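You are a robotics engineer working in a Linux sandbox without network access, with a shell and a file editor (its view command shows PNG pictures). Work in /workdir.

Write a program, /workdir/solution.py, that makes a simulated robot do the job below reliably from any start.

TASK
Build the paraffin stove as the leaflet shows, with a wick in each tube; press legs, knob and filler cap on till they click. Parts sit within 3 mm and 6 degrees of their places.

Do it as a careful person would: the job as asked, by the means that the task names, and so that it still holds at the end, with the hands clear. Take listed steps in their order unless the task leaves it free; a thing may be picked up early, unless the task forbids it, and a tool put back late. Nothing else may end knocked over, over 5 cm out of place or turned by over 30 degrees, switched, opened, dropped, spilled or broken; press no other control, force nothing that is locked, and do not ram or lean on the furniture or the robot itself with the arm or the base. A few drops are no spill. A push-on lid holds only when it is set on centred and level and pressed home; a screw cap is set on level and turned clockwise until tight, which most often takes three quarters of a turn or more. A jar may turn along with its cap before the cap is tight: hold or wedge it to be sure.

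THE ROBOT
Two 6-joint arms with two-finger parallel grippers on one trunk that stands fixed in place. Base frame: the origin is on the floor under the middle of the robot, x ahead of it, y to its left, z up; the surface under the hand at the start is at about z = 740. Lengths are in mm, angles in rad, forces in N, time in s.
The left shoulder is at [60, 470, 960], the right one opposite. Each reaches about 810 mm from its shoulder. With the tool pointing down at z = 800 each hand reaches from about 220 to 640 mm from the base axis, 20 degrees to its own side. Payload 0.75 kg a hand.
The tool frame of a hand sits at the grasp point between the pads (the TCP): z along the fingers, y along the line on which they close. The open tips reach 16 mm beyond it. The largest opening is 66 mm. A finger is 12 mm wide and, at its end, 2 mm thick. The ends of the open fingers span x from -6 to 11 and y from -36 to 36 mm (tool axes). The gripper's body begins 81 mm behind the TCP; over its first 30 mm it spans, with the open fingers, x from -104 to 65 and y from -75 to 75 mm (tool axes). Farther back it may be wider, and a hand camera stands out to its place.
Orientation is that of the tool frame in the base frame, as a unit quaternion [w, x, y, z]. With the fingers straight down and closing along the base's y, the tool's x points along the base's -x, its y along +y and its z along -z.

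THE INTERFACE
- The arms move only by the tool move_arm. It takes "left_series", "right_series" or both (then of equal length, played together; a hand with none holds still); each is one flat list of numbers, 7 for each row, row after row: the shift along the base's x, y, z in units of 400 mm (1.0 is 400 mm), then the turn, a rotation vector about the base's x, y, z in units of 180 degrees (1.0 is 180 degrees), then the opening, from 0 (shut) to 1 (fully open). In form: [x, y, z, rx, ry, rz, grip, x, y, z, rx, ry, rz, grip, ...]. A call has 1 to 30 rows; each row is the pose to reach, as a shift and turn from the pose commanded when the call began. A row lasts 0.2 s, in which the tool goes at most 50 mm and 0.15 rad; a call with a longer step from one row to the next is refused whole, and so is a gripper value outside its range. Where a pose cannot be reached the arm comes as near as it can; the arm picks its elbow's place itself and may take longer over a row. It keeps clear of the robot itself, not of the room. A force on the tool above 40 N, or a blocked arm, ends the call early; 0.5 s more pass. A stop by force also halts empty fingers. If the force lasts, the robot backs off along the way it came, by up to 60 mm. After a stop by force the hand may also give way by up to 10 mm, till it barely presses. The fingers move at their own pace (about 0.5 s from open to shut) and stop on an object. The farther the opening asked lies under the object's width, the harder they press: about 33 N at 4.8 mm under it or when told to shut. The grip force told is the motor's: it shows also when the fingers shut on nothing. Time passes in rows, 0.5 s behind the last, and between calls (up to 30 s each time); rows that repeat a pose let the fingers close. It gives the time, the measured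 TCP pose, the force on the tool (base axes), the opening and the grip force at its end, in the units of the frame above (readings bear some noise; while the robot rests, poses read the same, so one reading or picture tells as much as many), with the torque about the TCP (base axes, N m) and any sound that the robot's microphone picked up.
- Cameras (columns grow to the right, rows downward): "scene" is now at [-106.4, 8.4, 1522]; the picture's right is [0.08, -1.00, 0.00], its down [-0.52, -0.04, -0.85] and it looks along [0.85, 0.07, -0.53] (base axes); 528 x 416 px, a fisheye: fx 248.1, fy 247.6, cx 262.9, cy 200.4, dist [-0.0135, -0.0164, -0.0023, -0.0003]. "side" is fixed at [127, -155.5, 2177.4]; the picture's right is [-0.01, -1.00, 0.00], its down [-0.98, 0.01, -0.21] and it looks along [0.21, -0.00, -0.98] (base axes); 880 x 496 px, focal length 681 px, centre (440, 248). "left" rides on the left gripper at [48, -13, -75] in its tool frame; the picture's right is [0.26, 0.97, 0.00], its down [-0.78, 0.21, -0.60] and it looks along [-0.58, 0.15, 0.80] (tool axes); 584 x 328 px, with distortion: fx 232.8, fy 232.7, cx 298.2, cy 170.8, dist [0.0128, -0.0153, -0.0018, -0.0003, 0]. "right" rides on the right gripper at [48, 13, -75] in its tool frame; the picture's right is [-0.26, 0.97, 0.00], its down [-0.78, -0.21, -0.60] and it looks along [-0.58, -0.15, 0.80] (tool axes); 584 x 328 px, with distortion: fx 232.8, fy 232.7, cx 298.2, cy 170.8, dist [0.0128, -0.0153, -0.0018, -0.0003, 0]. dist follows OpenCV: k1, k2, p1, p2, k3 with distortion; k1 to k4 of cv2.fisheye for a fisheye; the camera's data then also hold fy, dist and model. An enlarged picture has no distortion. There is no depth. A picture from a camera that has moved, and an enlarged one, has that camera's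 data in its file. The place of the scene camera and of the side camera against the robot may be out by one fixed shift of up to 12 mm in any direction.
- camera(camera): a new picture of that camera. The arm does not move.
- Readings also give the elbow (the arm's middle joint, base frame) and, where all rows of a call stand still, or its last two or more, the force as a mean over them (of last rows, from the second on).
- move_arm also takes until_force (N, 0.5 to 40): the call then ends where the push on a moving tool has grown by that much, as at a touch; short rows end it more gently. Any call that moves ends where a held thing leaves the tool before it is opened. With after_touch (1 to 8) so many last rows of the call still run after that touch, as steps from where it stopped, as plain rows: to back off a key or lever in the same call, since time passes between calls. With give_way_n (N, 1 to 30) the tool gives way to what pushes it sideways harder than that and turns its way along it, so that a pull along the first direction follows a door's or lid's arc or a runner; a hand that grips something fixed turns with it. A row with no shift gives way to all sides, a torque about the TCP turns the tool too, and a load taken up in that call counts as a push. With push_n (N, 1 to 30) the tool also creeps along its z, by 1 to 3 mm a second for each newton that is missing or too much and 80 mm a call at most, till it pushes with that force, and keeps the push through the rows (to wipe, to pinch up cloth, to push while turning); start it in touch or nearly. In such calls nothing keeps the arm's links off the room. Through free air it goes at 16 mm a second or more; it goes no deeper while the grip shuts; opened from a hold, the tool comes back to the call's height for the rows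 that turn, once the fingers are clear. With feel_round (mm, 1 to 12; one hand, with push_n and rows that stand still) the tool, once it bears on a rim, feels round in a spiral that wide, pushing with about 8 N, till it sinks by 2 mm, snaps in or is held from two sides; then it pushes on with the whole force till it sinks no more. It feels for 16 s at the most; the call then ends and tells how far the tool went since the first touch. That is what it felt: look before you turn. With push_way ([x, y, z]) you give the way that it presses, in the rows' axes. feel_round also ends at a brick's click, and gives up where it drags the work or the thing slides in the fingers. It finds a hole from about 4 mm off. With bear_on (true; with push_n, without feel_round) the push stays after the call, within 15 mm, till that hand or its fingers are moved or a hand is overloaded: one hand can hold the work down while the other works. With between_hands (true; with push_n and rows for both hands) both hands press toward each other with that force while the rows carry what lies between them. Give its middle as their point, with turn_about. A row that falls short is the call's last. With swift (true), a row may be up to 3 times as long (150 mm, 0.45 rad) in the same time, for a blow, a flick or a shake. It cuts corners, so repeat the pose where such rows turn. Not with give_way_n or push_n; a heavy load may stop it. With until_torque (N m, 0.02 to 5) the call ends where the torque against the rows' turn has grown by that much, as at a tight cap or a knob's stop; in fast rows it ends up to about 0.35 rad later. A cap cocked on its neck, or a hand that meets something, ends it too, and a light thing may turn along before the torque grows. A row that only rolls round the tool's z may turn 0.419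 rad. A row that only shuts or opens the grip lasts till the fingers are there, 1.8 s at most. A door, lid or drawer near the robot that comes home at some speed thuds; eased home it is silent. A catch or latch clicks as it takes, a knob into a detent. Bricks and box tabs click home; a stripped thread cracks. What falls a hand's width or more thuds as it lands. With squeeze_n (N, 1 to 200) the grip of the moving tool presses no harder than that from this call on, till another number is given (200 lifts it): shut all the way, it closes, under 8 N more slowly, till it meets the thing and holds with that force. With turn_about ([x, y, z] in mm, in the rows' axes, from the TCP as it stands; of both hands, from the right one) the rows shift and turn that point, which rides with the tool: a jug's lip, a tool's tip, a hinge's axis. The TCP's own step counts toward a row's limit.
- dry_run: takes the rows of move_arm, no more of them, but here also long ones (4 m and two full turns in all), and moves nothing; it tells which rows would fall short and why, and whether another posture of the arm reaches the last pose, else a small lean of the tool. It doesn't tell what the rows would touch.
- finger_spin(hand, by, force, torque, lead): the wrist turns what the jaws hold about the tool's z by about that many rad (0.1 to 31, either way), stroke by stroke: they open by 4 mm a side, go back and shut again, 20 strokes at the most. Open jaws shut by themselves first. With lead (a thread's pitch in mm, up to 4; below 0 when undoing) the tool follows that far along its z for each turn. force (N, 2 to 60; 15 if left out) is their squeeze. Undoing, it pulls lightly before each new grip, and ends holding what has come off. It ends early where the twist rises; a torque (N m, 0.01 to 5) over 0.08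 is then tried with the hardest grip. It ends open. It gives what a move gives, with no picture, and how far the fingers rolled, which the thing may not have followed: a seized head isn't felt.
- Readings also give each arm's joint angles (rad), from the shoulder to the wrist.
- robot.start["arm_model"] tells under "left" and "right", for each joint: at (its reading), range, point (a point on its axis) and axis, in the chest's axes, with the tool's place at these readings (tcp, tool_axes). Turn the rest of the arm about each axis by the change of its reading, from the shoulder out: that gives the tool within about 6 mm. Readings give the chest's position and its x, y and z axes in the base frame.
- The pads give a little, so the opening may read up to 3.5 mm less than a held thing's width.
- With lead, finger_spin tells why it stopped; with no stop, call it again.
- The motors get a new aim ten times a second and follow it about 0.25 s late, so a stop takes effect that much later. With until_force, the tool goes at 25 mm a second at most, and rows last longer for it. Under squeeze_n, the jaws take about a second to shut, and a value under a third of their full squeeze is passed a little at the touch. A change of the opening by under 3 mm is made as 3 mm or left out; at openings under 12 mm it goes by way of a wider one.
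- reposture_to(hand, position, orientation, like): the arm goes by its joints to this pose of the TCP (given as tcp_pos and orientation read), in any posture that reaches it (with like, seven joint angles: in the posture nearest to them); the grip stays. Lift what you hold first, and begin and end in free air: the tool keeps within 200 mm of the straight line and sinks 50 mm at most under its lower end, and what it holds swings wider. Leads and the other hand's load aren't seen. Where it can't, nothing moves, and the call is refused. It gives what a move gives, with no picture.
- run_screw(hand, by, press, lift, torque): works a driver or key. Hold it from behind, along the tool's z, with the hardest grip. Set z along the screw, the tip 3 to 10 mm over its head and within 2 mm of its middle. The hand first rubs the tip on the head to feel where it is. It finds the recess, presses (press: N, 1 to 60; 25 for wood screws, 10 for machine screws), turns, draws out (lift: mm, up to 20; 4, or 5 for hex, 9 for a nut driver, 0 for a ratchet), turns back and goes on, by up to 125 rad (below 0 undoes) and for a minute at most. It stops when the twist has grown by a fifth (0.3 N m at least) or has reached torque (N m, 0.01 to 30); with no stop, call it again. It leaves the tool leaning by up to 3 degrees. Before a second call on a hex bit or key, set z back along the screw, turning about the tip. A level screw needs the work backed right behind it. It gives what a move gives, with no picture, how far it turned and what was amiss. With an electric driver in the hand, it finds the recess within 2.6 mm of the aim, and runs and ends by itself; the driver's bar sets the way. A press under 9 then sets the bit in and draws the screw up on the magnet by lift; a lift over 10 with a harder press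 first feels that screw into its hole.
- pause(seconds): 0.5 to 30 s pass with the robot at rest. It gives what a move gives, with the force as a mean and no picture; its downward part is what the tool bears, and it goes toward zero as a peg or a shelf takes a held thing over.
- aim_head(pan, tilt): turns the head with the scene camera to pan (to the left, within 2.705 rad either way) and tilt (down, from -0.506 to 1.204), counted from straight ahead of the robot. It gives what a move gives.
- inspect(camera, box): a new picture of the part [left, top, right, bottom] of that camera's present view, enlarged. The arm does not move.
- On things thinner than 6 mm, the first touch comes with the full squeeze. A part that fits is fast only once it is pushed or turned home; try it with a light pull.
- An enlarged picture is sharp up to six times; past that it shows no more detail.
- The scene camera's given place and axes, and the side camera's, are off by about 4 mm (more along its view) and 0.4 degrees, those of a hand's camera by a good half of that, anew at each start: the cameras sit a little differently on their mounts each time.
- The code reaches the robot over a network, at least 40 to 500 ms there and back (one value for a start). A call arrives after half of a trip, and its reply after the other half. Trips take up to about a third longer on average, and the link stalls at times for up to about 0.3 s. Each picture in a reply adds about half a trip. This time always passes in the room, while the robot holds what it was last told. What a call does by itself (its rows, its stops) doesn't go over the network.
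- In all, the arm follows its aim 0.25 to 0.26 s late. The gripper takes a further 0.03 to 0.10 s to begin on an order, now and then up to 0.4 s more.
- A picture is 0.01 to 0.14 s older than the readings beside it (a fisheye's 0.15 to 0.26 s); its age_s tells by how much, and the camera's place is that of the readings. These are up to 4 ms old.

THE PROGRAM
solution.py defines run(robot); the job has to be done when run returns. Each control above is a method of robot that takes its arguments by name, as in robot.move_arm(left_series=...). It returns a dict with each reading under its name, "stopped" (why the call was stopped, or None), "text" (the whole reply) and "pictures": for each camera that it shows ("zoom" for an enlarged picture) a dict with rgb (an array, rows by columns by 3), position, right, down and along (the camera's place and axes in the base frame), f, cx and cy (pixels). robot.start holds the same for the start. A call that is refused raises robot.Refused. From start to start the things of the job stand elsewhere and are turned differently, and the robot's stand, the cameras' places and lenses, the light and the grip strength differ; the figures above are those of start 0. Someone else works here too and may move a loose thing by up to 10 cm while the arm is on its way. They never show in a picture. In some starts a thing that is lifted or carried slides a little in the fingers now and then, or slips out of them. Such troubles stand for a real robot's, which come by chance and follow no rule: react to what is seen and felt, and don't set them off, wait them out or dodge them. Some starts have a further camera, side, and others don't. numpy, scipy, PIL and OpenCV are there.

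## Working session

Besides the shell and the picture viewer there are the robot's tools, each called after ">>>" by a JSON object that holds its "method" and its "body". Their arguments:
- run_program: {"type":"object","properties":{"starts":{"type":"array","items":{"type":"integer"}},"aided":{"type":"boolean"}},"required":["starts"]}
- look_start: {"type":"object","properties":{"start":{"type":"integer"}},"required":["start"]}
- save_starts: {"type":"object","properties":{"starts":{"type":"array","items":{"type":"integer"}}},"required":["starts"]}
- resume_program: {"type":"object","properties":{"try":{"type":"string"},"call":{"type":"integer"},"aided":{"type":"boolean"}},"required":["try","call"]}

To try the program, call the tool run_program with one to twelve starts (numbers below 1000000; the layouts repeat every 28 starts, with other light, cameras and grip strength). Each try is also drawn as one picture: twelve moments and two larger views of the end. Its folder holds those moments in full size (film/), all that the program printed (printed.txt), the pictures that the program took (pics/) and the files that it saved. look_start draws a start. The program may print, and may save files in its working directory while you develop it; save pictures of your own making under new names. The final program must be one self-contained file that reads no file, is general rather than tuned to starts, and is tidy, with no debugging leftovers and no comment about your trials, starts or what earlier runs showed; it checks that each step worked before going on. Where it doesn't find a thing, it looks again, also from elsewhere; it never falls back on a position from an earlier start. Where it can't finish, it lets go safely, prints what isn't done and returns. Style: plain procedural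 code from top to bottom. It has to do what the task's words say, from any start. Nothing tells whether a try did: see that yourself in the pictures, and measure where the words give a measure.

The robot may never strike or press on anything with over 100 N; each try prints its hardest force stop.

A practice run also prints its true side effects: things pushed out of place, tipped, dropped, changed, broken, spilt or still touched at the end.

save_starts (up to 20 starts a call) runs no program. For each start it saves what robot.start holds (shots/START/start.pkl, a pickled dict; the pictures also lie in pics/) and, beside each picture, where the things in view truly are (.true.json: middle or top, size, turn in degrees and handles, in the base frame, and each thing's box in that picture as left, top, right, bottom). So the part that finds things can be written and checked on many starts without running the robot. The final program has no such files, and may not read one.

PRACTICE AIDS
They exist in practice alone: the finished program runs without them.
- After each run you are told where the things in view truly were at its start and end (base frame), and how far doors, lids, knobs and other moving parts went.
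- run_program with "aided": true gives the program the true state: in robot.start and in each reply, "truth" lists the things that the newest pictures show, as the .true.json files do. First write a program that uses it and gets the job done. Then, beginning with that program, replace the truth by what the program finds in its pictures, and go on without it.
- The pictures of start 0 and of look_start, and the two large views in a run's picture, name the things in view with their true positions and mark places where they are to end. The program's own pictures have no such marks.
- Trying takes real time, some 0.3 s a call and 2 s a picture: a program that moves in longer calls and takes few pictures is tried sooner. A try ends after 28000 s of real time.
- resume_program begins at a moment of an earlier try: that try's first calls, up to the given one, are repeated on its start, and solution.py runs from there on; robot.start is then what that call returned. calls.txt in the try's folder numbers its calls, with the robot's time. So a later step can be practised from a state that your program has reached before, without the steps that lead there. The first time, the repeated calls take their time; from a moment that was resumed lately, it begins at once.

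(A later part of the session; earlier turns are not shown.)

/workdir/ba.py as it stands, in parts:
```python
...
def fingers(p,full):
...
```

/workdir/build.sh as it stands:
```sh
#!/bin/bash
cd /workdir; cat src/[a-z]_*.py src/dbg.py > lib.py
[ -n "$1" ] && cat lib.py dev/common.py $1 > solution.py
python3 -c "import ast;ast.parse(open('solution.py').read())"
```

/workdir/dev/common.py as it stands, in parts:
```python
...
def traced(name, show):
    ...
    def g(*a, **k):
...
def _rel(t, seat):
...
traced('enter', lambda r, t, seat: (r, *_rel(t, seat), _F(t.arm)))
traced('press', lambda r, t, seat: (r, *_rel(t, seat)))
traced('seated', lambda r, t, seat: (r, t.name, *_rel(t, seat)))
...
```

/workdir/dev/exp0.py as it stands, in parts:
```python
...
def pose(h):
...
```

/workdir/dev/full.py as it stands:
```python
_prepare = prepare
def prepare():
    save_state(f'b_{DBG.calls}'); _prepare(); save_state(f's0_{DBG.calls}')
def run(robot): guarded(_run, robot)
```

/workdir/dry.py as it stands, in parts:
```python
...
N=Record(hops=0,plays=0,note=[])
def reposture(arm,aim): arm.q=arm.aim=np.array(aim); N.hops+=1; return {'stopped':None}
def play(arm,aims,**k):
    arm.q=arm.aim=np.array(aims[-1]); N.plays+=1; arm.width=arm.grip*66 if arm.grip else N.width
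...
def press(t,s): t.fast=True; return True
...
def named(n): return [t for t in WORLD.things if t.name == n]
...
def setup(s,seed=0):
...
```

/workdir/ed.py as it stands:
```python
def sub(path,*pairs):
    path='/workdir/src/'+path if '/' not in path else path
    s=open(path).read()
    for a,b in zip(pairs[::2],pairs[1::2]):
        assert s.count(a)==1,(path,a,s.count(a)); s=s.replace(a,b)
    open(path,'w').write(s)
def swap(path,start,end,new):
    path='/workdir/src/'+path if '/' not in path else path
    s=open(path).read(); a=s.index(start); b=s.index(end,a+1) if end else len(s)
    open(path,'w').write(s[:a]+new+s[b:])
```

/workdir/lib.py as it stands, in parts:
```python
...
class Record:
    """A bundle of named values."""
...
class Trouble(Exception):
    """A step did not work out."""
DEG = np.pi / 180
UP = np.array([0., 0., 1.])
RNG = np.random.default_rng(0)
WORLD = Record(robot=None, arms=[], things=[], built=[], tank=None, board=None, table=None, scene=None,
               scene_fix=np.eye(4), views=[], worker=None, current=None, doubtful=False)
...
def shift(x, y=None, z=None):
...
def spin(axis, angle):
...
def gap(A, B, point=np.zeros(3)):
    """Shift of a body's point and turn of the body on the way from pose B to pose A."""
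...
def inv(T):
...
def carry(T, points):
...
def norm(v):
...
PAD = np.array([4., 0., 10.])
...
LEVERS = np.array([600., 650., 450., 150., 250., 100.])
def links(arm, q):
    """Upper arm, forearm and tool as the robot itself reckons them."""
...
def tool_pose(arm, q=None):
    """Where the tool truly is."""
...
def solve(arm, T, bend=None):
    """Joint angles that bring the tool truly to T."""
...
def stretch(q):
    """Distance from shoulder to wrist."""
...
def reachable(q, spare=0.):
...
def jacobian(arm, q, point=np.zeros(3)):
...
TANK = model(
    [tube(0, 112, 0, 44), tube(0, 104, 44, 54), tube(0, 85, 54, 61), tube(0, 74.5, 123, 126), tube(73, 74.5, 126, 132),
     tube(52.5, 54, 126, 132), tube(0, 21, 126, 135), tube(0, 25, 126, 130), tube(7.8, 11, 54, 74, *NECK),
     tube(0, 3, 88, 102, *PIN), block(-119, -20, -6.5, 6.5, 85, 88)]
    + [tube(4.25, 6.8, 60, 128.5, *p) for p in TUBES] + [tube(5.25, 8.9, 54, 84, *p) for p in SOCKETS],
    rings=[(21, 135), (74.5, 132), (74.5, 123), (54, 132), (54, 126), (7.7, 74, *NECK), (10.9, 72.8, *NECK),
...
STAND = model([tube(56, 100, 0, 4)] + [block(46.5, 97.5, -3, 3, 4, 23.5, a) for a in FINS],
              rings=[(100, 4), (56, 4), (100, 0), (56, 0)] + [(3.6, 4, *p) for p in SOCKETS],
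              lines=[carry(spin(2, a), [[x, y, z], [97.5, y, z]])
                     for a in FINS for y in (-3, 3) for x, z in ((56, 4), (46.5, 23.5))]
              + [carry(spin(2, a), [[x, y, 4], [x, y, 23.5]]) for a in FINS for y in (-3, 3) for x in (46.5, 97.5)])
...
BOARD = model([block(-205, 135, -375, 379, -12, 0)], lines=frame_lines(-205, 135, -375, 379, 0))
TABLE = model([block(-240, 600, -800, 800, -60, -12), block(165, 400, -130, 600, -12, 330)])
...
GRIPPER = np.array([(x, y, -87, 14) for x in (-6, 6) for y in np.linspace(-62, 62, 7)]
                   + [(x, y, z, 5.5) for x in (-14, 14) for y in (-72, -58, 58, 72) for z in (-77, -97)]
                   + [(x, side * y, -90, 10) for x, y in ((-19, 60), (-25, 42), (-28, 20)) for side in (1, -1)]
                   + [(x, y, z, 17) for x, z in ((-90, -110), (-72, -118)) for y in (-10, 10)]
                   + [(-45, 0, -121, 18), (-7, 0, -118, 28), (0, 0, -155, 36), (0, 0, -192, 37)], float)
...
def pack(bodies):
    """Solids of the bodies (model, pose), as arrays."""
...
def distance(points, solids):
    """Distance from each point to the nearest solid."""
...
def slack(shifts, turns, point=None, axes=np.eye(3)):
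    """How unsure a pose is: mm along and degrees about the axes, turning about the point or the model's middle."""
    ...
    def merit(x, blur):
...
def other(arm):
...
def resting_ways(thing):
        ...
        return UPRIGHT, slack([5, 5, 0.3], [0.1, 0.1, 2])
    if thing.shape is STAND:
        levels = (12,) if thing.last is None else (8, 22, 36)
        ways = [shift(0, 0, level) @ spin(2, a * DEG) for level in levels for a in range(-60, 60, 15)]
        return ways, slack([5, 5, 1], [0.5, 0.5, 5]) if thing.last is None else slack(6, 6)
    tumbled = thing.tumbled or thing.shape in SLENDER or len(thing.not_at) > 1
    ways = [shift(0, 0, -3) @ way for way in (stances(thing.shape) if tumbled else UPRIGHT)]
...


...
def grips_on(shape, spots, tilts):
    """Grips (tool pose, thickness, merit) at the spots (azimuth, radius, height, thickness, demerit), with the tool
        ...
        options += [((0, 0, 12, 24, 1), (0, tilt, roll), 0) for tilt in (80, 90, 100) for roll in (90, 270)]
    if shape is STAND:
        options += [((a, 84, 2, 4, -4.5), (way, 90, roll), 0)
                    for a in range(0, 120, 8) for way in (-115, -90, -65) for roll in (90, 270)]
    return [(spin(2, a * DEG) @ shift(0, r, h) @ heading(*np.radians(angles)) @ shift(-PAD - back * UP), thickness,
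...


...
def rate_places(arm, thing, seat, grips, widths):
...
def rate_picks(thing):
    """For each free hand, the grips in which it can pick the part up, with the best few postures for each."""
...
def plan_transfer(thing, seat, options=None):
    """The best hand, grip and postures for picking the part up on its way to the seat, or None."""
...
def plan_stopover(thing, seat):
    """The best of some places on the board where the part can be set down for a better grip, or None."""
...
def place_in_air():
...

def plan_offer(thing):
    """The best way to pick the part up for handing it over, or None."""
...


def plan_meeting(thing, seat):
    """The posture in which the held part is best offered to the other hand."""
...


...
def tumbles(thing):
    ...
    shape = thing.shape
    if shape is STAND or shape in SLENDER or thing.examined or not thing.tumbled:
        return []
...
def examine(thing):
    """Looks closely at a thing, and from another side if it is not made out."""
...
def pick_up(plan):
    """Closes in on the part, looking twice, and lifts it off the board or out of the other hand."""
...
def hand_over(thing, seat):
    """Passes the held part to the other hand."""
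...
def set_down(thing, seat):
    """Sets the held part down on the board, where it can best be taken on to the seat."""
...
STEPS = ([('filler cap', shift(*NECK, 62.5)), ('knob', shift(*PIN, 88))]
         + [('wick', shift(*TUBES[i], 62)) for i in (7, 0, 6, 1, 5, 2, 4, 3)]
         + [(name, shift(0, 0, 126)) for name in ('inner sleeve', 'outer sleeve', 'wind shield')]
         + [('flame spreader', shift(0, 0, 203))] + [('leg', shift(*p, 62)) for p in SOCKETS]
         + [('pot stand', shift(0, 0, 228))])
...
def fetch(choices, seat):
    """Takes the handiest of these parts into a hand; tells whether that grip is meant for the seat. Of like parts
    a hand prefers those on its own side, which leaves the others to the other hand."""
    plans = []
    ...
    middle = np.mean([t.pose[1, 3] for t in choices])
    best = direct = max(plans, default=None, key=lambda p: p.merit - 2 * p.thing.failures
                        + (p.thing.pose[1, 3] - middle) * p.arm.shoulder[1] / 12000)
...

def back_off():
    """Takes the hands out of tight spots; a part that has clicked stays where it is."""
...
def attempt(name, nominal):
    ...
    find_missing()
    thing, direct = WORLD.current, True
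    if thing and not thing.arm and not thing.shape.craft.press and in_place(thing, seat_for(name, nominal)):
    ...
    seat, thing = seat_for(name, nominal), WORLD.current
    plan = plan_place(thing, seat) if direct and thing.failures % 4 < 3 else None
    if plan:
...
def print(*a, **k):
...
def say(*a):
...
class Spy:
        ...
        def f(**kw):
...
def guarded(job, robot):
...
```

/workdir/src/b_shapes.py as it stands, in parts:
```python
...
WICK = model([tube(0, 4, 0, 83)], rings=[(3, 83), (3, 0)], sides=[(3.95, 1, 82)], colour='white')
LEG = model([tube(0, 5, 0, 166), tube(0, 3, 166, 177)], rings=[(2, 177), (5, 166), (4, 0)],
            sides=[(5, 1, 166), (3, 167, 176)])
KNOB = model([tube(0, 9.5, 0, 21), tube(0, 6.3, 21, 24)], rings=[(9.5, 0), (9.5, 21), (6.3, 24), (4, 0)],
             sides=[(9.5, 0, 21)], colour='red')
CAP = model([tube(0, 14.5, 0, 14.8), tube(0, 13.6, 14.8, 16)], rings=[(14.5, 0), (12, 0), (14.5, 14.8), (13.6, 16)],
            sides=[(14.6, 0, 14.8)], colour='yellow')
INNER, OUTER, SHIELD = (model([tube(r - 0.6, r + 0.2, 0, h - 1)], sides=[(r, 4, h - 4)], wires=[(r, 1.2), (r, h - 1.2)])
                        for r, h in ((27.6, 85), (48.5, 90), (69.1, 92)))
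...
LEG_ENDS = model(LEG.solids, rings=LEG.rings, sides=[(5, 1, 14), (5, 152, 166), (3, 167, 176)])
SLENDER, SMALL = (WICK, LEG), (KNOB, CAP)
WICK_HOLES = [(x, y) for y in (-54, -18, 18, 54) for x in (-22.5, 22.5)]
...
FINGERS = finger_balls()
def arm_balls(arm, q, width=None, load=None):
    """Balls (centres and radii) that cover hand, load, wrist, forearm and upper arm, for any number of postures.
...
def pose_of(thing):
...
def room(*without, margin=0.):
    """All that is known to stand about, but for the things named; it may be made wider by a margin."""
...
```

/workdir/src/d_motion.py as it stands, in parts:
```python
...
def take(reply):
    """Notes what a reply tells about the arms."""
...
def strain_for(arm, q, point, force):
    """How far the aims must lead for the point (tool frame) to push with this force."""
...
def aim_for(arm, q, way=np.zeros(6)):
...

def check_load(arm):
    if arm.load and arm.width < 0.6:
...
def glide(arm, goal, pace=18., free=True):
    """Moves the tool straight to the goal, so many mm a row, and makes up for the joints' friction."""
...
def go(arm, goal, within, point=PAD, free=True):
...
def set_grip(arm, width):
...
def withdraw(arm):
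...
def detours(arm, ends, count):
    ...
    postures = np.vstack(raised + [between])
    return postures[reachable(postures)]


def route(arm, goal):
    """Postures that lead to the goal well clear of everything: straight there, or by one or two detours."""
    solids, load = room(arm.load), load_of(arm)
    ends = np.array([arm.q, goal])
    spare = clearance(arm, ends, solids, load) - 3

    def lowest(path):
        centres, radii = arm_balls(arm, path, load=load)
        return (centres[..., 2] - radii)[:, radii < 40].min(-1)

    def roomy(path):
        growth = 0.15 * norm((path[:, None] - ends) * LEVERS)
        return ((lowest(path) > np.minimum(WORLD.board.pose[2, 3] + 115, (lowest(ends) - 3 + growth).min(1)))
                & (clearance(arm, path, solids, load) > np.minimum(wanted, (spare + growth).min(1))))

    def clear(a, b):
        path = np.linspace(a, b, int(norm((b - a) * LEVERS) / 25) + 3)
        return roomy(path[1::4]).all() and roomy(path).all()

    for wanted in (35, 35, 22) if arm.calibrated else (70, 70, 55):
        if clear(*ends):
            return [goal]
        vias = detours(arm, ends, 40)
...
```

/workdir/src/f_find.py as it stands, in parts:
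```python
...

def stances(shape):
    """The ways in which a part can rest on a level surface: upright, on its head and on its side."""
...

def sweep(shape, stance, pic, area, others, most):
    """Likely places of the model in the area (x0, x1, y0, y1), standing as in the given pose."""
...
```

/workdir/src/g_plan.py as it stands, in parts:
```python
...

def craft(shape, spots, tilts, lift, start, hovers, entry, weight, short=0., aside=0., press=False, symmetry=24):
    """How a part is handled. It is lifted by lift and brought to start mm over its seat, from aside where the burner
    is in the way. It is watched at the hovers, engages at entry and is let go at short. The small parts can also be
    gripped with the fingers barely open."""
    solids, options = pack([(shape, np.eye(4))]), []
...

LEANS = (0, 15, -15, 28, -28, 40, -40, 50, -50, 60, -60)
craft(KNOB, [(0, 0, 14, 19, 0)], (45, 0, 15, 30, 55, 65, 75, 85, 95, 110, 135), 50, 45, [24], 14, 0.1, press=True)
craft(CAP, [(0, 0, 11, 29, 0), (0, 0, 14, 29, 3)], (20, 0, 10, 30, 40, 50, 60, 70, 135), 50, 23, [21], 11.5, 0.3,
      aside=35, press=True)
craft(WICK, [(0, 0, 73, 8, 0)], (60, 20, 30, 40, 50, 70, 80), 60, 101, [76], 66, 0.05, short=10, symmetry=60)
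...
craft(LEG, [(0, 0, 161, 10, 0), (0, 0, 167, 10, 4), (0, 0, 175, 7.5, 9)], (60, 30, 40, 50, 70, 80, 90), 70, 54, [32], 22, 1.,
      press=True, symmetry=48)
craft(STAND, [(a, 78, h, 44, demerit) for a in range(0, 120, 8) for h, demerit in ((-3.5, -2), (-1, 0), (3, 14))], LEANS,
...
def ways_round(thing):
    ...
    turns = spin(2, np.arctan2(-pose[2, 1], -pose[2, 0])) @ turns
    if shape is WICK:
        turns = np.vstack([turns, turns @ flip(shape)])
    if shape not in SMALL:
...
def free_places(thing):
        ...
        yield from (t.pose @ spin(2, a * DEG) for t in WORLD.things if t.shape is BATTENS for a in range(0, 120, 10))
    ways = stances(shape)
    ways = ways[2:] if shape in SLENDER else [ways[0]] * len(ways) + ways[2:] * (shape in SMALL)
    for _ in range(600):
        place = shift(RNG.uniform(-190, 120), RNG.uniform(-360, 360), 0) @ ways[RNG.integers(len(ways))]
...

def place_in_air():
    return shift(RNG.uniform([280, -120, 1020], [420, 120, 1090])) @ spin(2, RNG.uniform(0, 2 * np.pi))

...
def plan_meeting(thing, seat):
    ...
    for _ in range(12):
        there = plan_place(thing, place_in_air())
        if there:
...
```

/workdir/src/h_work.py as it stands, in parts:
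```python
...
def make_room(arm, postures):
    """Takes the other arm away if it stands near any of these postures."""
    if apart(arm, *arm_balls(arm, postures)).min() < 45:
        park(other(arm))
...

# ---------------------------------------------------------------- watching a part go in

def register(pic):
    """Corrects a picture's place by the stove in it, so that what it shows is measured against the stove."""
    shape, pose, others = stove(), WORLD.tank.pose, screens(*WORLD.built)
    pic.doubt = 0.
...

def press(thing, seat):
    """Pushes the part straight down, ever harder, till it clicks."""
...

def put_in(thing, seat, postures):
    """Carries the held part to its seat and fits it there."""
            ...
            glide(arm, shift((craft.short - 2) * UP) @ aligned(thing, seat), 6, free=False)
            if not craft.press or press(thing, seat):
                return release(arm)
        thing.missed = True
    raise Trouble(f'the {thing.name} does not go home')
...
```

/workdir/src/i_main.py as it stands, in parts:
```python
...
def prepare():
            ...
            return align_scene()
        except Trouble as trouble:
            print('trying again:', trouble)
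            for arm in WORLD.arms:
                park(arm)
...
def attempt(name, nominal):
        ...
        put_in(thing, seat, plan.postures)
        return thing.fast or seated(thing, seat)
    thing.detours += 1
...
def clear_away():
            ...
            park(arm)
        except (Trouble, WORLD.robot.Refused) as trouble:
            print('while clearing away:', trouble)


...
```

```bash
cd /workdir && cp -r src src_030 && grep -n "play(.*=" src/[a-z]_*.py; grep -n "stances(" src/[a-z]_*.py; cat > e1.py <<'EOF'
from ed import *
D='src/d_motion.py'; H='src/h_work.py'; F='src/f_find.py'; G='src/g_plan.py'; B='src/b_shapes.py'; I='src/i_main.py'
swap(D,'def play(arm','def check_load','''def play(arm, aims):
    """Sends joint aims as rows. After a stop the last commanded pose is unknown and is first set anew."""
    if arm.aim is None:
        reposture(arm, aim_for(arm, arm.q))
    if arm.aim is None:
        raise Trouble(f'the {arm.side} arm is held fast')
    steps = [arm.aim]
    for aim in aims:
        way = gap(links(arm, aim)[2], links(arm, steps[-1])[2])
        steps += list(np.linspace(steps[-1], aim, int(max(norm(way[:3]) / 35, norm(way[3:]) / 0.11)) + 2)[1:])
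    poses = links(arm, np.array(steps[:31]))[2]
    rows = [np.r_[gap(T, poses[0]) / ([400] * 3 + [np.pi] * 3), arm.grip] for T in poses[1:]]
    reply = take(WORLD.robot.move_arm(**{arm.side + '_series': np.ravel(rows).tolist()}))
    arm.aim = None if reply['stopped'] or 'out of reach' in reply['text'] else steps[len(rows)]
    check_load(arm)
    return play(arm, steps[31:]) if steps[31:] and arm.aim is not None else reply


''')
swap(D,'def route(arm','        if clear(*ends):','''def route(arm, goal):
    """Postures that lead to the goal well clear of the room, the other arm and the board: straight there, or by one
    or two detours. Only near its ends may the way come closer."""
    solids, load = room(arm.load), load_of(arm)
    ends = np.array([arm.q, goal])

    def margins(path):
        centres, radii = arm_balls(arm, path, load=load)
        height = (centres[..., 2] - radii)[:, radii < 40].min(-1) - WORLD.board.pose[2, 3]
        return np.c_[clearance(arm, path, solids, load, alone=True), apart(arm, centres[:, :-3], radii[:-3]) - 20, height]

    def roomy(path):
        growth = slope * norm((path[:, None] - ends) * LEVERS)[..., None]
        return (margins(path) > np.minimum([wanted, wanted, 115], (spare + growth).min(1))).all(1)

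    def clear(a, b):
        path = np.linspace(a, b, int(norm((b - a) * LEVERS) / 25) + 3)
        return roomy(path[1::4]).all() and roomy(path).all()

    spare, usual = margins(ends) - 3, 35 if arm.calibrated else 70
    for wanted, slope in (usual, 0.22), (usual, 0.15), (usual - 14, 0.15):
''')
sub(D,"    return postures[reachable(postures)]","    return postures[reachable(postures) & (stretch(postures) < max(565, *stretch(ends)))]")
sub(H,"    if apart(arm, *arm_balls(arm, postures)).min() < 45:","    if apart(arm, *arm_balls(arm, postures, load=load_of(arm))).min() < 45:")
sub(B,"SLENDER, SMALL = (WICK, LEG), (KNOB, CAP)","SLENDER, SMALL, REVERSIBLE = (WICK, LEG), (KNOB, CAP), (WICK, INNER, OUTER, SHIELD)")
swap(F,'def stances(shape','def sweep','''def lying(shape):
    """The ways in which a part can lie on its side, whichever end is which."""
    side = shift(-shape.height / 2, 0, shape.radius) @ spin(1, np.pi / 2)
    turns = np.arange(0, np.pi, np.clip(4 / shape.height, 0.1, 0.4)) if shape.height > 0.8 * shape.radius else []
    return [spin(2, a) @ side for a in turns]


def stances(shape):
    """The ways in which a part can rest on a level surface: upright, on its head and on its side."""
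    return UPRIGHT + [flip(shape)] * (shape not in REVERSIBLE) + lying(shape)


''')
sub(H,'''    ways = stances(shape)
    ways = [thing.pose @ flip(shape)] + ways + [way @ flip(shape) for way in ways[2:]]
''','''    ways = stances(shape) + [way @ flip(shape) for way in [thing.pose] + lying(shape) if shape not in REVERSIBLE]
''')
sub(G,'''    ways = stances(shape)
    ways = ways[2:] if shape in SLENDER else [ways[0]] * len(ways) + ways[2:] * (shape in SMALL)
''','''    ways = lying(shape) if shape in SLENDER else UPRIGHT * 12 + lying(shape) * (shape in SMALL)
''', "    if shape is WICK:\n        turns", "    if shape in REVERSIBLE:\n        turns")
swap(H,'def press(thing','def put_in','''def press(arm, thing, home, forces):
    """Pushes straight down towards the tool pose at which the part is home, ever harder, till it clicks."""
    for force in forces:
        if thing.fast:
            break
        q = solve(arm, shift(max((tool_pose(arm) - home)[2, 3] - 3, 0) * UP) @ home)
        way = -np.sign(jacobian(arm, q, PAD)[2]) * [0, 1, 1, 0, 1, 0]
        if play(arm, [aim_for(arm, q, 0.6 * way) + strain_for(arm, q, PAD, -force * UP)] * 4)['stopped']:
            break
    steady(arm)
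    return thing.fast


def let_go(arm):
    thing, arm.load = arm.load, None
    if thing.arm is arm:
        thing.pose, thing.arm = pose_of(thing), None
    set_grip(arm, arm.width + 11)


def release(arm):
    """Opens the fingers and draws the hand back."""
    let_go(arm)
    arm.retreat = tool_pose(arm) @ shift(0, 0, -55)
    withdraw(arm)


def tamp(thing, seat):
    """Lets go of a small part that sits on its seat, and presses on its top with the shut fingers."""
    arm, shape, held = thing.arm, thing.shape, aligned(thing, seat)
    tips = carry(inv(thing.hold), FINGERS[:, :3])
    rise = shape.height - (tips[:, 2] - FINGERS[:, 3])[norm(tips[:, :2]) < 0.7 * shape.radius].min()
    above = shift((rise + 8) * UP) @ held
    let_go(arm)
    go(arm, above, 1.5, free=False)
    arm.retreat = above @ shift(0, 0, -40)
    if set_grip(arm, 3) < 8:
        go(arm, above, 1.2)
        glide(arm, shift(rise * UP) @ held, 3, free=False)
        press(arm, thing, shift(rise * UP) @ held, FORCES)
        glide(arm, above, 5, free=False)
    set_grip(arm, 2 * shape.radius + 11)
    withdraw(arm)


''')
sub(H,'''            if not craft.press or press(thing, seat):
                return release(arm)
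''','''            small = thing.shape in SMALL
            if not craft.press or press(arm, thing, aligned(thing, seat), FORCES[:2] if small else FORCES):
                return release(arm)
            if small:
                return tamp(thing, seat)
''', "# ---------------------------------------------------------------- watching a part go in\n", "# ---------------------------------------------------------------- watching a part go in\n\nFORCES = (11, 16, 20, 24, 27, 30)\n\n")
sub(I,"        return thing.fast or seated(thing, seat)","        return thing.fast if thing.shape.craft.press else seated(thing, seat)",
 '''        except Trouble as trouble:
            print('trying again:', trouble)
            back_off()''','''        except (Trouble, WORLD.robot.Refused) as trouble:
            print('trying again:', trouble)
            back_off()''')
sub('dev/common.py',"traced('press', lambda r, t, seat: (r, *_rel(t, seat)))","traced('press', lambda r, arm, t, home, forces: (r, len(forces), gap(tool_pose(arm), home, PAD)[:3]))\ntraced('tamp', lambda r, t, seat: (t.fast,))")
EOF
python3 e1.py && ./build.sh dev/full.py && cat dry.py && cat src/e_calib.py
```

```text
src/f_find.py:19:def stances(shape):
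src/f_find.py:93:    ways = [shift(0, 0, -3) @ way for way in (stances(thing.shape) if tumbled else UPRIGHT)]
src/g_plan.py:163:    ways = stances(shape)
src/h_work.py:19:    ways = stances(shape)
import lib,sys,time,json,glob,os
from lib import *
DBG.quiet=True
N=Record(hops=0,plays=0,note=[])
def reposture(arm,aim): arm.q=arm.aim=np.array(aim); N.hops+=1; return {'stopped':None}
def play(arm,aims,**k):
    arm.q=arm.aim=np.array(aims[-1]); N.plays+=1; arm.width=arm.grip*66 if arm.grip else N.width
    return {'stopped':None}
lib.reposture,lib.play=reposture,play
lib.aim_for=lambda arm,q,way=None:q
lib.learn_drag=lambda *a:None
lib.refit=lambda t,p:True
lib.follow_stove=lambda:None
def pic(arm,*a): return Record(arm=arm,q=arm.q if arm else None,fix=np.eye(4),given=WORLD.scene.given)
lib.zoom=pic
lib.stove_picture=lambda arm,*a:[pic(arm)]
def fit(shape,guess,d,pics,o): return Record(pose=guess,score=.8,count=99,cover=np.eye(6)*(1e-6 if len(pics)>1 else 1))
lib.fit=fit
def press(t,s): t.fast=True; return True
lib.press=press
def release(a,f=lib.release):
    t=a.load; f(a)
    if t.arm: N.note.append('HANDED'); return
    if t.shape is WICK and t.pose[2,3]>800: t.pose=shift(0,0,-8)@t.pose
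    else: t.pose=shift(0,0,2)@t.pose
lib.release=release
def pick_up(p,f=lib.pick_up):
    N.width=p.width-1.5 if p.width>3 else 3; N.note.append(f'{p.arm.side[0]}{p.merit:.0f}'+(f'(t{np.arccos(-p.grip[2,2])/DEG:.0f}{"u" if p.grip[2,0]>0 else "d"}h{carry(p.grip, PAD)[2]:.0f})' if os.environ.get('V') else '')); f(p)
lib.pick_up=pick_up
def watch_from(*a,f=lib.watch_from):
    r=f(*a)
    if not r: N.note.append('BLIND')
    return r
lib.watch_from=watch_from
def set_down(*a,f=lib.set_down): N.note.append('STOPOVER'); f(*a)
lib.set_down=set_down
lib.print=lambda *a:N.note.append('['+' '.join(map(str,a))+']')
lib.ATTEMPTS=4
def named(n): return [t for t in WORLD.things if t.name == n]
def layout(s):
    d={}
    for f in glob.glob(f'shots/{s}/pics/*.true.json'):
        for t in json.load(open(f))['things']: d[t['name']]=np.array(t['centre'][:2])
    return d
import pickle; BLOBS=pickle.load(open("dev/blobs.pkl","rb"))
def setup(s,seed=0):
    known=os.path.exists(f'dev/survey{s}.state'); rng=np.random.default_rng(s+100*seed)
    load_state('runs/013_start11/found.state'); arms,scene,fix=WORLD.arms,WORLD.scene,WORLD.scene_fix
    load_state(f'dev/survey{s if known else 11}.state'); WORLD.arms,WORLD.scene,WORLD.scene_fix=arms,scene,fix
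    scene.fix=np.eye(4)
    for a in arms: a.q=a.aim=a.rest; a.bearing=False; a.retreat=None; a.load=None; a.grip=1.; a.width=66.
    for t in WORLD.things: vars(t).update(missed=False,failures=0,detours=0,home=None,examined=True,fast=False,tumbled=t.shape is KNOB)
    WORLD.built=[WORLD.tank]; WORLD.doubtful=False; WORLD.current=WORLD.worker=None
    d=layout(s); C=shift(d['stove tank'][0]+3,d['stove tank'][1],752)@inv(WORLD.tank.pose)
    for t in WORLD.things:
        if t.pose is not None: t.pose=C@t.pose
        if not known and t.name in d and t.shape in (INNER,OUTER,SHIELD,SPREADER): t.pose=shift(*d[t.name],752)
    for t in named('filler cap')+named('knob'):
        if not known or t.pose is None or seed:
            t.pose=None; v,xy,_=BLOBS[s][t.shape is KNOB]; real=-240<=xy[0]<-110 and v>.145
            for k in range(9999):
                ways=stances(t.shape); p=xy+[6,0]+rng.normal(0,3+k/10,2) if real else (rng.uniform(-215,-110),rng.uniform(-300,170))
                P=WORLD.board.pose@shift(*p,0 if p[0]>-205 else -12)@(spin(2,rng.uniform(0,7))@ways[2] if t.shape is KNOB else ways[0])
                if distance(carry(P,t.shape.beads),room(t,WORLD.table)).min()>-.5 and distance(carry(P,t.shape.beads),room(t,WORLD.board,WORLD.table)).min()>1: t.pose=P; break
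if __name__=='__main__':
  for s in map(int,sys.argv[1:]):
    setup(s,int(os.environ.get('SEED',0))); P0=[carry(t.pose,t.shape.middle) for t in named("filler cap")+named("knob")]; t0=time.time(); N.hops=N.plays=0; out=[]
    for name,nom in STEPS[:int(os.environ.get('N',99))]:
        N.note=[]
        try: lib.install(name,nom)
        except Trouble as e: out.append(name[:5]+" FAILED "+" ".join(N.note)[:90]); break
        out.append(name[:2]+':'+' '.join(N.note))
    N.note=[]; lib.clear_away(); out+=N.note
    print(s,*[carry(inv(WORLD.tank.pose),p)[:2].astype(int) for p in P0],f'{time.time()-t0:.0f}s hops {N.hops} plays {N.plays}',' '.join(out),flush=True)
# ---------------------------------------------------------------- calibration

FINGER_EDGES = [[(9.8, 33, 16), (-0.9, 33, 16)], [(-0.9, 33, 16), (-19.4, 38.2, -35)], [(8.5, 37.6, 15), (19.4, 58.4, -37)]]
OPEN_FINGERS = model([tube(0, 1, 0, 1)], lines=np.vstack([FINGER_EDGES, np.multiply(FINGER_EDGES, [1, -1, 1])]))


def find_mount(arm, pic):
    """How the camera sits on the hand, by the outline of the open fingers."""
    tool = tool_pose(arm, pic.q)
    pic.doubt = 0.
    seen = fit(OPEN_FINGERS, tool, slack([1.7, 1.7, 3], 0.2, camera_pose(pic)[:3, 3], tool[:3, :3]), [pic], None)
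    pic.doubt = 0.4
    arm.mount_slack = np.array([0.3] * 3 + [0.15 * DEG] * 3) if seen.score > 0.5 else np.array([2.] * 3 + [0.2 * DEG] * 3)
    arm.mount = arm.mount_guess = inv(seen.pose) @ camera_pose(pic) if seen.score > 0.5 else arm.mount
    return seen


def adjust():
    """Fits the arms' bases, joint zeros and camera mounts, and the tank's place, to all views of the tank."""
    arm_slack = np.r_[[5.] * 3, [0.5 * DEG] * 3, np.array([1, 1, 1, 2.5, 2.5, 2.5]) * DEG]
    first, before = WORLD.tank_guess, WORLD.tank.pose

    def misses(x):
        for arm, y in zip(WORLD.arms, x[4:].reshape(2, 18)):
            y = y * np.r_[arm_slack, arm.mount_slack]
            arm.base, arm.offset = twist(y[:6], arm.shoulder), y[6:12]
            arm.mount = arm.mount_guess @ twist(y[12:])
        WORLD.tank.pose = twist(np.r_[x[:3] * 15, 0, 0, x[3] * 5 * DEG], first[:3, 3]) @ first
        out = [v.weight @ gap(tool_pose(v.arm, v.q) @ v.arm.mount @ v.tank, WORLD.tank.pose, TANK.middle)
               for v in WORLD.views]
        return np.concatenate([r / (1 + (r @ r) / 60) ** 0.25 for r in out] + [x])

    WORLD.errors = least_squares(misses, WORLD.errors, max_nfev=12).x
    misfit = norm(misses(WORLD.errors)[:6 * len(WORLD.views)].reshape(-1, 6))
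    change = WORLD.tank.pose @ inv(before)
    WORLD.scene_fix = change @ WORLD.scene_fix
    for thing in WORLD.things:
        if thing.pose is not None and thing is not WORLD.tank:
            thing.pose = change @ thing.pose
    return misfit


def note_view(pic, seen):
    camera, pivot = camera_pose(pic), carry(seen.pose, TANK.middle)
    floor = spread(slack(0.15, 0.08) + slack(0.1, 0.04, camera[:3, 3]), pivot)
    weight = inv(np.linalg.cholesky(seen.cover + floor @ floor.T))
    WORLD.views.append(Record(arm=pic.arm, q=pic.q, tank=inv(camera) @ seen.pose, weight=weight))


def calibrate(arm):
    """Looks at the tank from many postures and learns where the hand truly is."""
    tank = WORLD.tank
    lever = np.array([2, 2, 2, 1, 1.5, 0.6])
    taken, blind = [], 0
    for _ in range(16):
        target = carry(tank.pose, [0, 0, 105])
        options = lookouts(arm, target, (190, 300), (15 * DEG, 62 * DEG), spare=75 if len(taken) < 3 else 45)
        if not len(options):
            continue
        novelty = np.min([norm((options - q) * lever) for q in taken], 0) if taken else 0
        travel(arm, options[np.argmax(novelty - 0.35 * norm((options - arm.q) * lever))])
        steady(arm)
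        doubt = 1 / (1 + len(taken))
        pic = zoom(arm, target, 90 + 30 * doubt)
        wrist = carry(tool_pose(arm), -HAND * UP)
        pic.doubt = 0.
        seen = fit(TANK, tank.pose, slack(2 + 7 * doubt, 1 + doubt) + slack(0, 2.3 * doubt, wrist), [pic], screens(tank))
        if seen.score > 0.42 and seen.count > 120:
            taken.append(arm.q)
            note_view(pic, seen)
            misfit, blind = adjust(), -1
        blind += 1
        if len(taken) == 9 or blind == 3:
            break
    if len(taken) < 6 or blind == 3 or np.median(misfit[-len(taken):]) > 5:
        raise Trouble(f'the {arm.side} arm could not be calibrated')
    arm.calibrated = True
```

```bash
cd /workdir && cat > e2.py <<'EOF'
from ed import *
D='src/d_motion.py'; H='src/h_work.py'; F='src/f_find.py'; G='src/g_plan.py'; B='src/b_shapes.py'; I='src/i_main.py'
sub(H,'''            small = thing.shape in SMALL
            if not craft.press or press(arm, thing, aligned(thing, seat), FORCES[:2] if small else FORCES):
                return release(arm)
            if small:
''','''            if not craft.press or press(arm, thing, aligned(thing, seat), craft.press):
                return release(arm)
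            if thing.shape in SMALL:
''',"FORCES = (11, 16, 20, 24, 27, 30)\n\n","", "    if set_grip(arm, 3) < 8:","    if set_grip(arm, 0) < 3:","    set_grip(arm, 2 * shape.radius + 11)\n","")
sub(G,"press=False, symmetry=24","press=(), symmetry=24","14, 0.1, press=True)","14, 0.1, press=FORCES)","aside=35, press=True)","aside=35, press=FORCES[:3])","press=True, symmetry=48","press=FORCES, symmetry=48",
 "LEANS = (0,","FORCES = (11, 16, 20, 24, 27, 30)\nLEANS = (0,",
 '''It is watched at the hovers, engages at entry and is let go at short. The small parts can also be
    gripped with the fingers barely open."""''','''It is watched at the hovers, engages at entry, is pressed with those forces and is let go at short.
    The small parts can also be gripped with the fingers barely open."""''')
sub('dry.py',"def press(t,s): t.fast=True; return True","def press(a,t,h,f): t.fast=len(f)>3; return t.fast")
EOF
python3 e2.py && ./build.sh dev/full.py && (N=18 python3 dry.py 18 8 26 > d1.txt 2>&1 & N=18 python3 dry.py 10 12 23 > d2.txt 2>&1; wait; cat d1.txt d2.txt)
cat > dev/drops.py <<'EOF'
# practice only: opens the fingers during a carry to stand for a slip
DROP = Record(rng=None, todo={}, seen=set())
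_hop = hop
def hop(arm, q, splits=2):
    t = arm.load; step = len(WORLD.built)
    if t is not None and DROP.todo.get(step) is not None:
        goal = tool_pose(arm, q)[:3, 3]; length = norm(goal - tool_pose(arm)[:3, 3])
        if DROP.todo[step] > length and norm((goal - WORLD.tank.pose[:3, 3])[:2]) > 130: DROP.todo[step] -= length
        else:
            share = min(DROP.todo.pop(step) / length, 1)
            _hop(arm, arm.q + share * (q - arm.q))
            say('DROP', t.name, carry(inv(WORLD.tank.pose) @ pose_of(t), t.shape.middle).round())
            arm.load = None; set_grip(arm, arm.width + 8); arm.load = t; set_grip(arm, 0)
    return _hop(arm, q, splits)
def run(robot):
    DROP.rng = np.random.default_rng(int(abs(robot.start['left_tcp_pos'][0] * 1000 + robot.start['right_tcp_pos'][1] * 70)))
    for step in PICK(DROP.rng): DROP.todo[int(step)] = DROP.rng.uniform(30, 300)
    guarded(_run, robot)
EOF
```

```text
Traceback (most recent call last):
  File "/workdir/e2.py", line 16, in <module>
    sub('dry.py',"def press(t,s): t.fast=True; return True","def press(a,t,h,f): t.fast=len(f)>3; return t.fast")
    ~~~^^^^^^^^^^^^^^^^^^^^^^^^^^^^^^^^^^^^^^^^^^^^^^^^^^^^^^^^^^^^^^^^^^^^^^^^^^^^^^^^^^^^^^^^^^^^^^^^^^^^^^^^^^
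  File "/workdir/ed.py", line 3, in sub
    s=open(path).read()
      ~~~~^^^^^^
FileNotFoundError: [Errno 2] No such file or directory: '/workdir/src/dry.py'
```

```bash
cd /workdir && sed -i 's/^def press(t,s): t.fast=True; return True/def press(a,t,h,f): t.fast=len(f)>3; return t.fast/' dry.py && ./build.sh dev/full.py && (N=18 python3 dry.py 18 8 26 > d1.txt 2>&1 & N=18 python3 dry.py 10 12 23 > d2.txt 2>&1; wait; cat d1.txt d2.txt | cut -c1-400)
```

```text
18 [-173   34] [-192 -100] 25s hops 28 plays 45 fille FAILED r-10 r-6 STOPOVER r-7 r-13 STOPOVER
8 [-177 -132] [-194    6] 4s hops 20 plays 49 fille FAILED r-8 r-7 r-8 r-5 STOPOVER
26 [-160  -65] [-179  -14] 5s hops 21 plays 49 fille FAILED r-8 r-9 r-8 r-7 STOPOVER
Traceback (most recent call last):
  File "/workdir/lib.py", line 2000, in install
    done = attempt(name, nominal)
  File "/workdir/lib.py", line 1980, in attempt
    direct = fetch(in_the_way or loose(name), seat_for(name, nominal))
  File "/workdir/lib.py", line 1955, in fetch
    raise Trouble(f'the {thing.name} cannot be gripped where it is')
lib.Trouble: the filler cap cannot be gripped where it is

During handling of the above exception, another exception occurred:

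Traceback (most recent call last):
  File "/workdir/dry.py", line 70, in <module>
    try: lib.install(name,nom)
         ~~~~~~~~~~~^^^^^^^^^^
  File "/workdir/lib.py", line 2001, in install
    except (Trouble, WORLD.robot.Refused) as trouble:
                     ^^^^^^^^^^^^^^^^^^^
AttributeError: 'NoneType' object has no attribute 'Refused'
```

```bash
cd /workdir && python3 - <<'EOF'
s=open('dry.py').read()
s=s.replace("lib.ATTEMPTS=4","lib.ATTEMPTS=4\ndef tamp(*a,f=lib.tamp): N.width=0; f(*a)\nlib.tamp=tamp")
s=s.replace("    WORLD.built=[WORLD.tank];","    WORLD.robot=Record(Refused=KeyError); WORLD.built=[WORLD.tank];")
open('dry.py','w').write(s)
EOF
(N=18 python3 dry.py 18 8 26 > d1.txt 2>&1 & N=18 python3 dry.py 10 12 23 > d2.txt 2>&1; wait; cat d1.txt d2.txt | cut -c1-400)
```

```text
18 [-173   34] [-192 -100] 298s hops 95 plays 168 fi:r-10 kn:r-4 wi:l-3 wi:l-2 wi:l-3 wi:l-1 wi:l-2 wi:l-1 wi:l-2 wi:l-1 in:r-2 outer FAILED r1 STOPOVER r3 STOPOVER r4 STOPOVER r6 STOPOVER
8 [-177 -132] [-194    6] 74s hops 139 plays 216 fi:r-8 kn:r-8 wi:l-2 wi:l-1 wi:l-2 wi:l-1 wi:l-1 wi:l-1 wi:l-1 wi:l-2 in:r-0 ou:r-6 wi:r-4 fl:r-1 le:l-7 le:l1 le:r-0 po:l-8
26 [-160  -65] [-179  -14] 66s hops 140 plays 221 fi:r-8 kn:r-6 wi:l-6 wi:l-2 wi:l-4 wi:l-1 wi:l-3 wi:l-1 wi:l-2 wi:l-1 in:r-0 ou:r-5 wi:r-4 fl:r-1 le:r-8 le:l-0 le:r0 po:l-0 r-0 HANDED
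10 [-115 -205] [-176  -12] 8s hops 5 plays 4 fille FAILED [trying again: the filler cap cannot be gripped where it is] [trying again: the filler cap
12 [-182  -59] [-218  -15] 228s hops 148 plays 232 fi:r-3 kn:r-4 STOPOVER r-4 wi:l-6 wi:l-2 wi:l-5 wi:l-1 wi:l-3 wi:l-1 wi:l-2 wi:l-1 in:r0 ou:r-2 wi:r-3 fl:r0 le:r-3 le:l-0 le:r0 po:l-0 r-2 HANDED
23 [-220  149] [-142   -1] 11s hops 12 plays 4 fille FAILED [trying again: the filler cap cannot be gripped where it is] [trying again: the filler cap
```

```bash
cd /workdir && cat > t43.py <<'EOF'
from dry import *
for sh in (OUTER,SHIELD):
    print(sorted({(round(np.arccos(-g[2,2])/DEG),"u" if g[2,0]>0 else "d",round(carry(g,PAD)[2])) for g in sh.craft.grips}))
setup(18)
keep={'wick':WICK,'inner sleeve':INNER}
for t in WORLD.things:
    if t.shape not in (TANK,BOARD,TABLE): t.pose=None
P=WORLD.tank.pose.copy(); B=WORLD.board.pose.copy()
for name,nom in STEPS[:3]+STEPS[10:]:
    t=named(name)[0]; c=t.shape.craft; rows=[]
    for x in (545,570,595):
        row=[]
        for y in (-70,-30,0,45):
            WORLD.tank.pose=shift(x,y,752); WORLD.table.pose=WORLD.board.pose=shift(545,y,752)
            row.append('/'.join('%3.0f'%max((rate_places(a,t,WORLD.tank.pose@nom,c.grips,c.widths)[1]+c.merit[:,None]).max(),-99) for a in WORLD.arms))
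        rows.append(' '.join(row))
    print(name[:5].ljust(5),' | '.join(rows))
EOF
python3 t43.py; grep -h "stove tank" runs/*/result.txt 2>/dev/null | head -2; ls runs/029_start43 | head -30 | tr '\n' ' '
```

```text
[(0, 'd', 79), (0, 'd', 83), (0, 'u', 79), (0, 'u', 83), (15, 'd', 79), (15, 'd', 83), (15, 'u', 79), (15, 'u', 83), (28, 'd', 79), (28, 'd', 83), (28, 'u', 79), (28, 'u', 83), (40, 'd', 79), (40, 'd', 83), (40, 'u', 83), (50, 'd', 83)]
[(0, 'd', 81), (0, 'd', 85), (0, 'u', 81), (0, 'u', 85), (15, 'd', 81), (15, 'd', 85), (15, 'u', 81), (15, 'u', 85), (28, 'd', 81), (28, 'd', 85), (28, 'u', 81), (28, 'u', 85), (40, 'd', 81), (40, 'd', 85), (40, 'u', 81), (40, 'u', 85), (50, 'd', 81), (50, 'd', 85)]
fille -99/ -5 -99/ -5 -99/ -5 -99/ -6 | -99/ -5 -99/ -5 -99/ -6 -99/ -6 | -99/ -6 -99/ -6 -99/ -6 -99/ -7
knob   -1/  0   0/  0   0/  0   0/ -0 |  -1/  0  -0/  0   0/  0   0/ -0 |  -1/  0  -0/  0   0/  0   0/ -1
wick  -11/ -2  -5/ -2  -4/ -2  -2/ -4 | -99/ -2  -8/ -2  -5/ -4  -3/ -6 | -99/ -2 -99/ -4  -8/ -6  -4/ -9
inner  -1/  0  -1/  0  -0/ -0   0/ -1 |  -2/  0  -1/  0  -0/ -0   0/ -2 |  -4/  0  -2/ -0  -1/ -1  -0/ -2
outer -99/ -2  -8/ -4  -5/ -5  -3/-99 | -99/ -4 -99/ -5  -7/ -7  -4/-99 | -99/ -4 -99/ -7 -99/-99  -6/-99
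wind  -99/ -2  -5/ -2  -3/ -3  -2/ -6 | -99/ -2 -99/ -2  -5/ -5  -2/-99 | -99/ -2 -99/ -5 -99/-99  -4/-99
flame  -4/ -0  -2/ -1  -1/ -1  -0/ -2 |  -5/ -0  -3/ -1  -2/ -2  -1/ -3 |  -7/ -1  -4/ -1  -2/ -2  -1/ -5
leg    -8/ -0  -3/ -1  -1/ -1  -1/ -5 | -99/ -1  -6/ -1  -3/ -3  -1/-11 | -99/ -2 -99/ -5  -8/ -8  -3/-99
leg     0/  0   0/  0   0/ -0   0/ -1 |   0/  0   0/ -0   0/ -1   0/ -2 |   0/  0   0/ -1   0/ -1   0/ -4
leg    -3/  0  -1/  0  -0/  0   0/  0 |  -5/  0  -1/  0  -1/  0   0/  0 |  -8/  0  -3/  0  -1/  0  -1/  0
pot s   0/  1   0/  0   0/  0   0/  0 |   0/  0   0/  0   0/  0   0/  0 |   0/  0   0/  0   0/  0   0/  0
b_14.state calls.txt film film.png glides.pkl log.pkl p0.pic p10.pic p100.pic p104.pic p107.pic p11.pic p112.pic p117.pic p12.pic p122.pic p127.pic p13.pic p131.pic p134.pic p138.pic p14.pic p142.pic p148.pic p153.pic p156.pic p161.pic p168.pic p17.pic p173.pic 
```

```bash
cd /workdir && cat > e3.py <<'EOF'
from ed import *
D='src/d_motion.py'; H='src/h_work.py'; F='src/f_find.py'; G='src/g_plan.py'; B='src/b_shapes.py'; I='src/i_main.py'
sub(B,"SLENDER, SMALL, REVERSIBLE = (WICK, LEG), (KNOB, CAP), (WICK, INNER, OUTER, SHIELD)","SLENDER, SMALL, WIDE, REVERSIBLE = (WICK, LEG), (KNOB, CAP), (OUTER, SHIELD, STAND), (WICK, INNER, OUTER, SHIELD)")
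swap(G,'def plan_offer','def plan_meeting','''def plan_offer(thing, seat):
    """The best way to pick the part up for handing it over to a hand that reaches its seat, or None."""
    craft, options = thing.shape.craft, rate_picks(thing)
    for option in options:
        option.merit += rate_places(other(option.arm), thing, seat, craft.grips, craft.widths)[1].max()
    plans = [plan_transfer(thing, place_in_air(), options) for _ in range(10)]
    return max(filter(None, plans), key=lambda p: p.merit, default=None)


''')
sub(H,'''    if shape is STAND:
        return slack(4, 3) if thing.last is not None or thing.arm else slack([4, 4, 1.5], [0.7, 0.7, 2])
''','''    if thing.arm or shape is STAND and thing.last is not None:
        return slack(4, 3)
    if shape is STAND:
        return slack([4, 4, 1.5], [0.7, 0.7, 2])
''','''    if shape is STAND or shape in SLENDER or thing.examined or not thing.tumbled:''','''    if shape is STAND or shape in SLENDER or thing.examined or thing.arm or not thing.tumbled:''')
sub(I,'''    """Takes the handiest of these parts into a hand; tells whether that grip is meant for the seat. Of like parts
    a hand prefers those on its own side, which leaves the others to the other hand."""''','''    """Takes the handiest of these parts into a hand. Of like parts a hand prefers those on its own side, which leaves
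    the others to the other hand. Where no good grip serves for the seat too, it gives the step that changes the grip."""''')
swap(I,"    best = direct = max(plans","def back_off",'''    best, detour = max(plans, default=None, key=lambda p: p.merit - 2 * p.thing.failures
                       + (p.thing.pose[1, 3] - middle) * p.arm.shoulder[1] / 12000), None
    thing = best.thing if best else thing
    if best is None or best.merit < (-8.5 if thing.shape in WIDE else -12):
        plan, step = plan_offer(thing, seat) if thing.shape in WIDE else None, hand_over
        if plan is None and thing.shape is not STAND:
            plan, step = plan_stopover(thing, seat), set_down
        if plan and (best is None or plan.merit > best.merit + 5 + 4 * thing.detours):
            best, detour = plan, step
    if best is None:
        thing.examined = False
        examine(thing)
        raise Trouble(f'the {thing.name} cannot be gripped where it is')
    WORLD.current = thing
    pick_up(best)
    return detour


''')
sub(I,"    thing, direct = WORLD.current, True","    thing, detour = WORLD.current, None","        direct = fetch(","        detour = fetch(","if direct and thing.failures","if not detour and thing.failures",
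'''    if thing.shape is STAND:
        hand_over(thing, seat)
    else:
        set_down(thing, seat)
''','''    detour = detour or (hand_over if thing.shape is STAND else set_down)
    detour(thing, seat)
''')
EOF
python3 e3.py && ./build.sh dev/full.py && cat > t44.py <<'EOF'
from lib import *
for sh,r,hs in ((OUTER,48.6,(83,85,86,87,88)),(SHIELD,69.2,(85,87,88,89))):
    solids=pack([(sh,np.eye(4))])
    for h in hs:
        out=[]
        for grip,th,m in grips_on(sh,[(0,r,h,2,0)],(45,50,55,60,65)):
            opened = FINGERS + np.outer(np.sign(FINGERS[:, 1]), [0, 15 / 2, 0, 0]); balls=np.vstack([opened,GRIPPER])
            out.append('%d%s %.1f'%(round(np.arccos(-grip[2,2])/DEG),"u" if grip[2,0]>0 else "d",(distance(carry(grip, balls[:, :3]), solids) - balls[:, 3]).min()))
        print(r,h,out)
EOF
python3 t44.py; cat t36.py | head -20; V=1 python3 t36.py 11 13 18 14
```

```text
48.6 83 ['45d 3.8', '45u 1.6', '50d 2.7', '50u -1.6', '55d -0.5', '55u -5.0', '60d -3.7', '60u -6.4', '65d -6.6', '65u -6.2']
48.6 85 ['45d 4.9', '45u 2.5', '50d 3.4', '50u 0.4', '55d 1.4', '55u -3.0', '60d -1.8', '60u -6.2', '65d -5.0', '65u -6.2']
48.6 86 ['45d 5.5', '45u 3.0', '50d 3.9', '50u 1.4', '55d 2.4', '55u -2.0', '60d -0.8', '60u -5.3', '65d -4.0', '65u -6.2']
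48.6 87 ['45d 6.0', '45u 3.6', '50d 4.5', '50u 2.1', '55d 3.1', '55u -1.0', '60d 0.2', '60u -4.3', '65d -3.0', '65u -6.2']
48.6 88 ['45d 6.3', '45u 4.3', '50d 5.2', '50u 2.6', '55d 3.6', '55u 0.0', '60d 1.2', '60u -3.3', '65d -2.0', '65u -6.2']
69.2 85 ['45d 6.0', '45u 3.6', '50d 5.0', '50u 0.7', '55d 2.3', '55u -1.9', '60d -0.8', '60u -6.0', '65d -5.2', '65u -6.7']
69.2 87 ['45d 6.5', '45u 5.0', '50d 5.7', '50u 2.2', '55d 3.7', '55u -0.5', '60d 1.1', '60u -4.2', '65d -3.2', '65u -6.7']
69.2 88 ['45d 6.5', '45u 5.4', '50d 6.1', '50u 3.0', '55d 4.5', '55u 0.1', '60d 1.8', '60u -3.3', '65d -2.2', '65u -6.7']
69.2 89 ['45d 6.5', '45u 5.9', '50d 6.5', '50u 3.9', '55d 5.3', '55u 0.9', '60d 2.5', '60u -2.3', '65d -1.2', '65u -6.2']
from dry import *
a,b=int(sys.argv[1]),int(sys.argv[2])
for s in map(int,sys.argv[3:]):
    setup(s,0); out=[]; t0=time.time()
    for k,(name,nom) in enumerate(STEPS[:b]):
        N.note=[]
        if k<a:
            t=loose(name)[0]; t.pose=WORLD.tank.pose@nom; WORLD.built.append(t); continue
        try: lib.install(name,nom)
        except Trouble as e: out.append(name[:5]+" FAILED "+" ".join(N.note)[:90]); break
        out.append(' '.join(N.note))
    print(s,WORLD.tank.pose[:2,3].astype(int),f'{time.time()-t0:.0f}s',' | '.join(out),flush=True)
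18 [545  42] 11s outer FAILED r-3(t28uh79) [trying again: the outer sleeve cannot be handed over] STOPOVER r0(t40dh79) l
14 [532  42] 11s r-3(t28uh79) [trying again: the outer sleeve cannot be handed over] STOPOVER r-6(t50dh83) | r-7(t50dh81)
```

```bash
cd /workdir && cat > e4.py <<'EOF'
from ed import *
G='src/g_plan.py'
sub(G,'''def place_in_air():
    return shift(RNG.uniform([280, -120, 1020], [420, 120, 1090])) @ spin(2, RNG.uniform(0, 2 * np.pi))''','''def place_in_air(shape):
    top = RNG.uniform([280, -120, 1040], [420, 120, 1110])
    return shift(top - shape.height * UP) @ spin(2, RNG.uniform(0, 2 * np.pi))''',
"plan_transfer(thing, place_in_air(), options)","plan_transfer(thing, place_in_air(thing.shape), options)","plan_place(thing, place_in_air())","plan_place(thing, place_in_air(thing.shape))")
EOF
python3 e4.py && ./build.sh dev/full.py && sed -i 's/\[:90\]/[:200]/' t36.py && V=1 python3 t36.py 11 13 18 14 & V=1 python3 t36.py 17 18 10 12 18; wait
```

```text
10 [495 -64] 10s l-0(t0dh-1) r-1(t90uh2) HANDED
12 [488 -63] 7s l-0(t0dh-1) r-0(t90dh2) HANDED
18 [545  42] 8s l-1(t0uh-1) r-1(t90dh2) HANDED
18 [545  42] 34s outer FAILED r-2(t15uh79) [trying again: the outer sleeve cannot be handed over] STOPOVER r2(t15uh79) [trying again: the outer sleeve cannot be handed over] STOPOVER
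14 [532  42] 11s r-2(t15uh79) [trying again: the outer sleeve cannot be handed over] STOPOVER r-6(t50dh83) | r-7(t50dh81)
```

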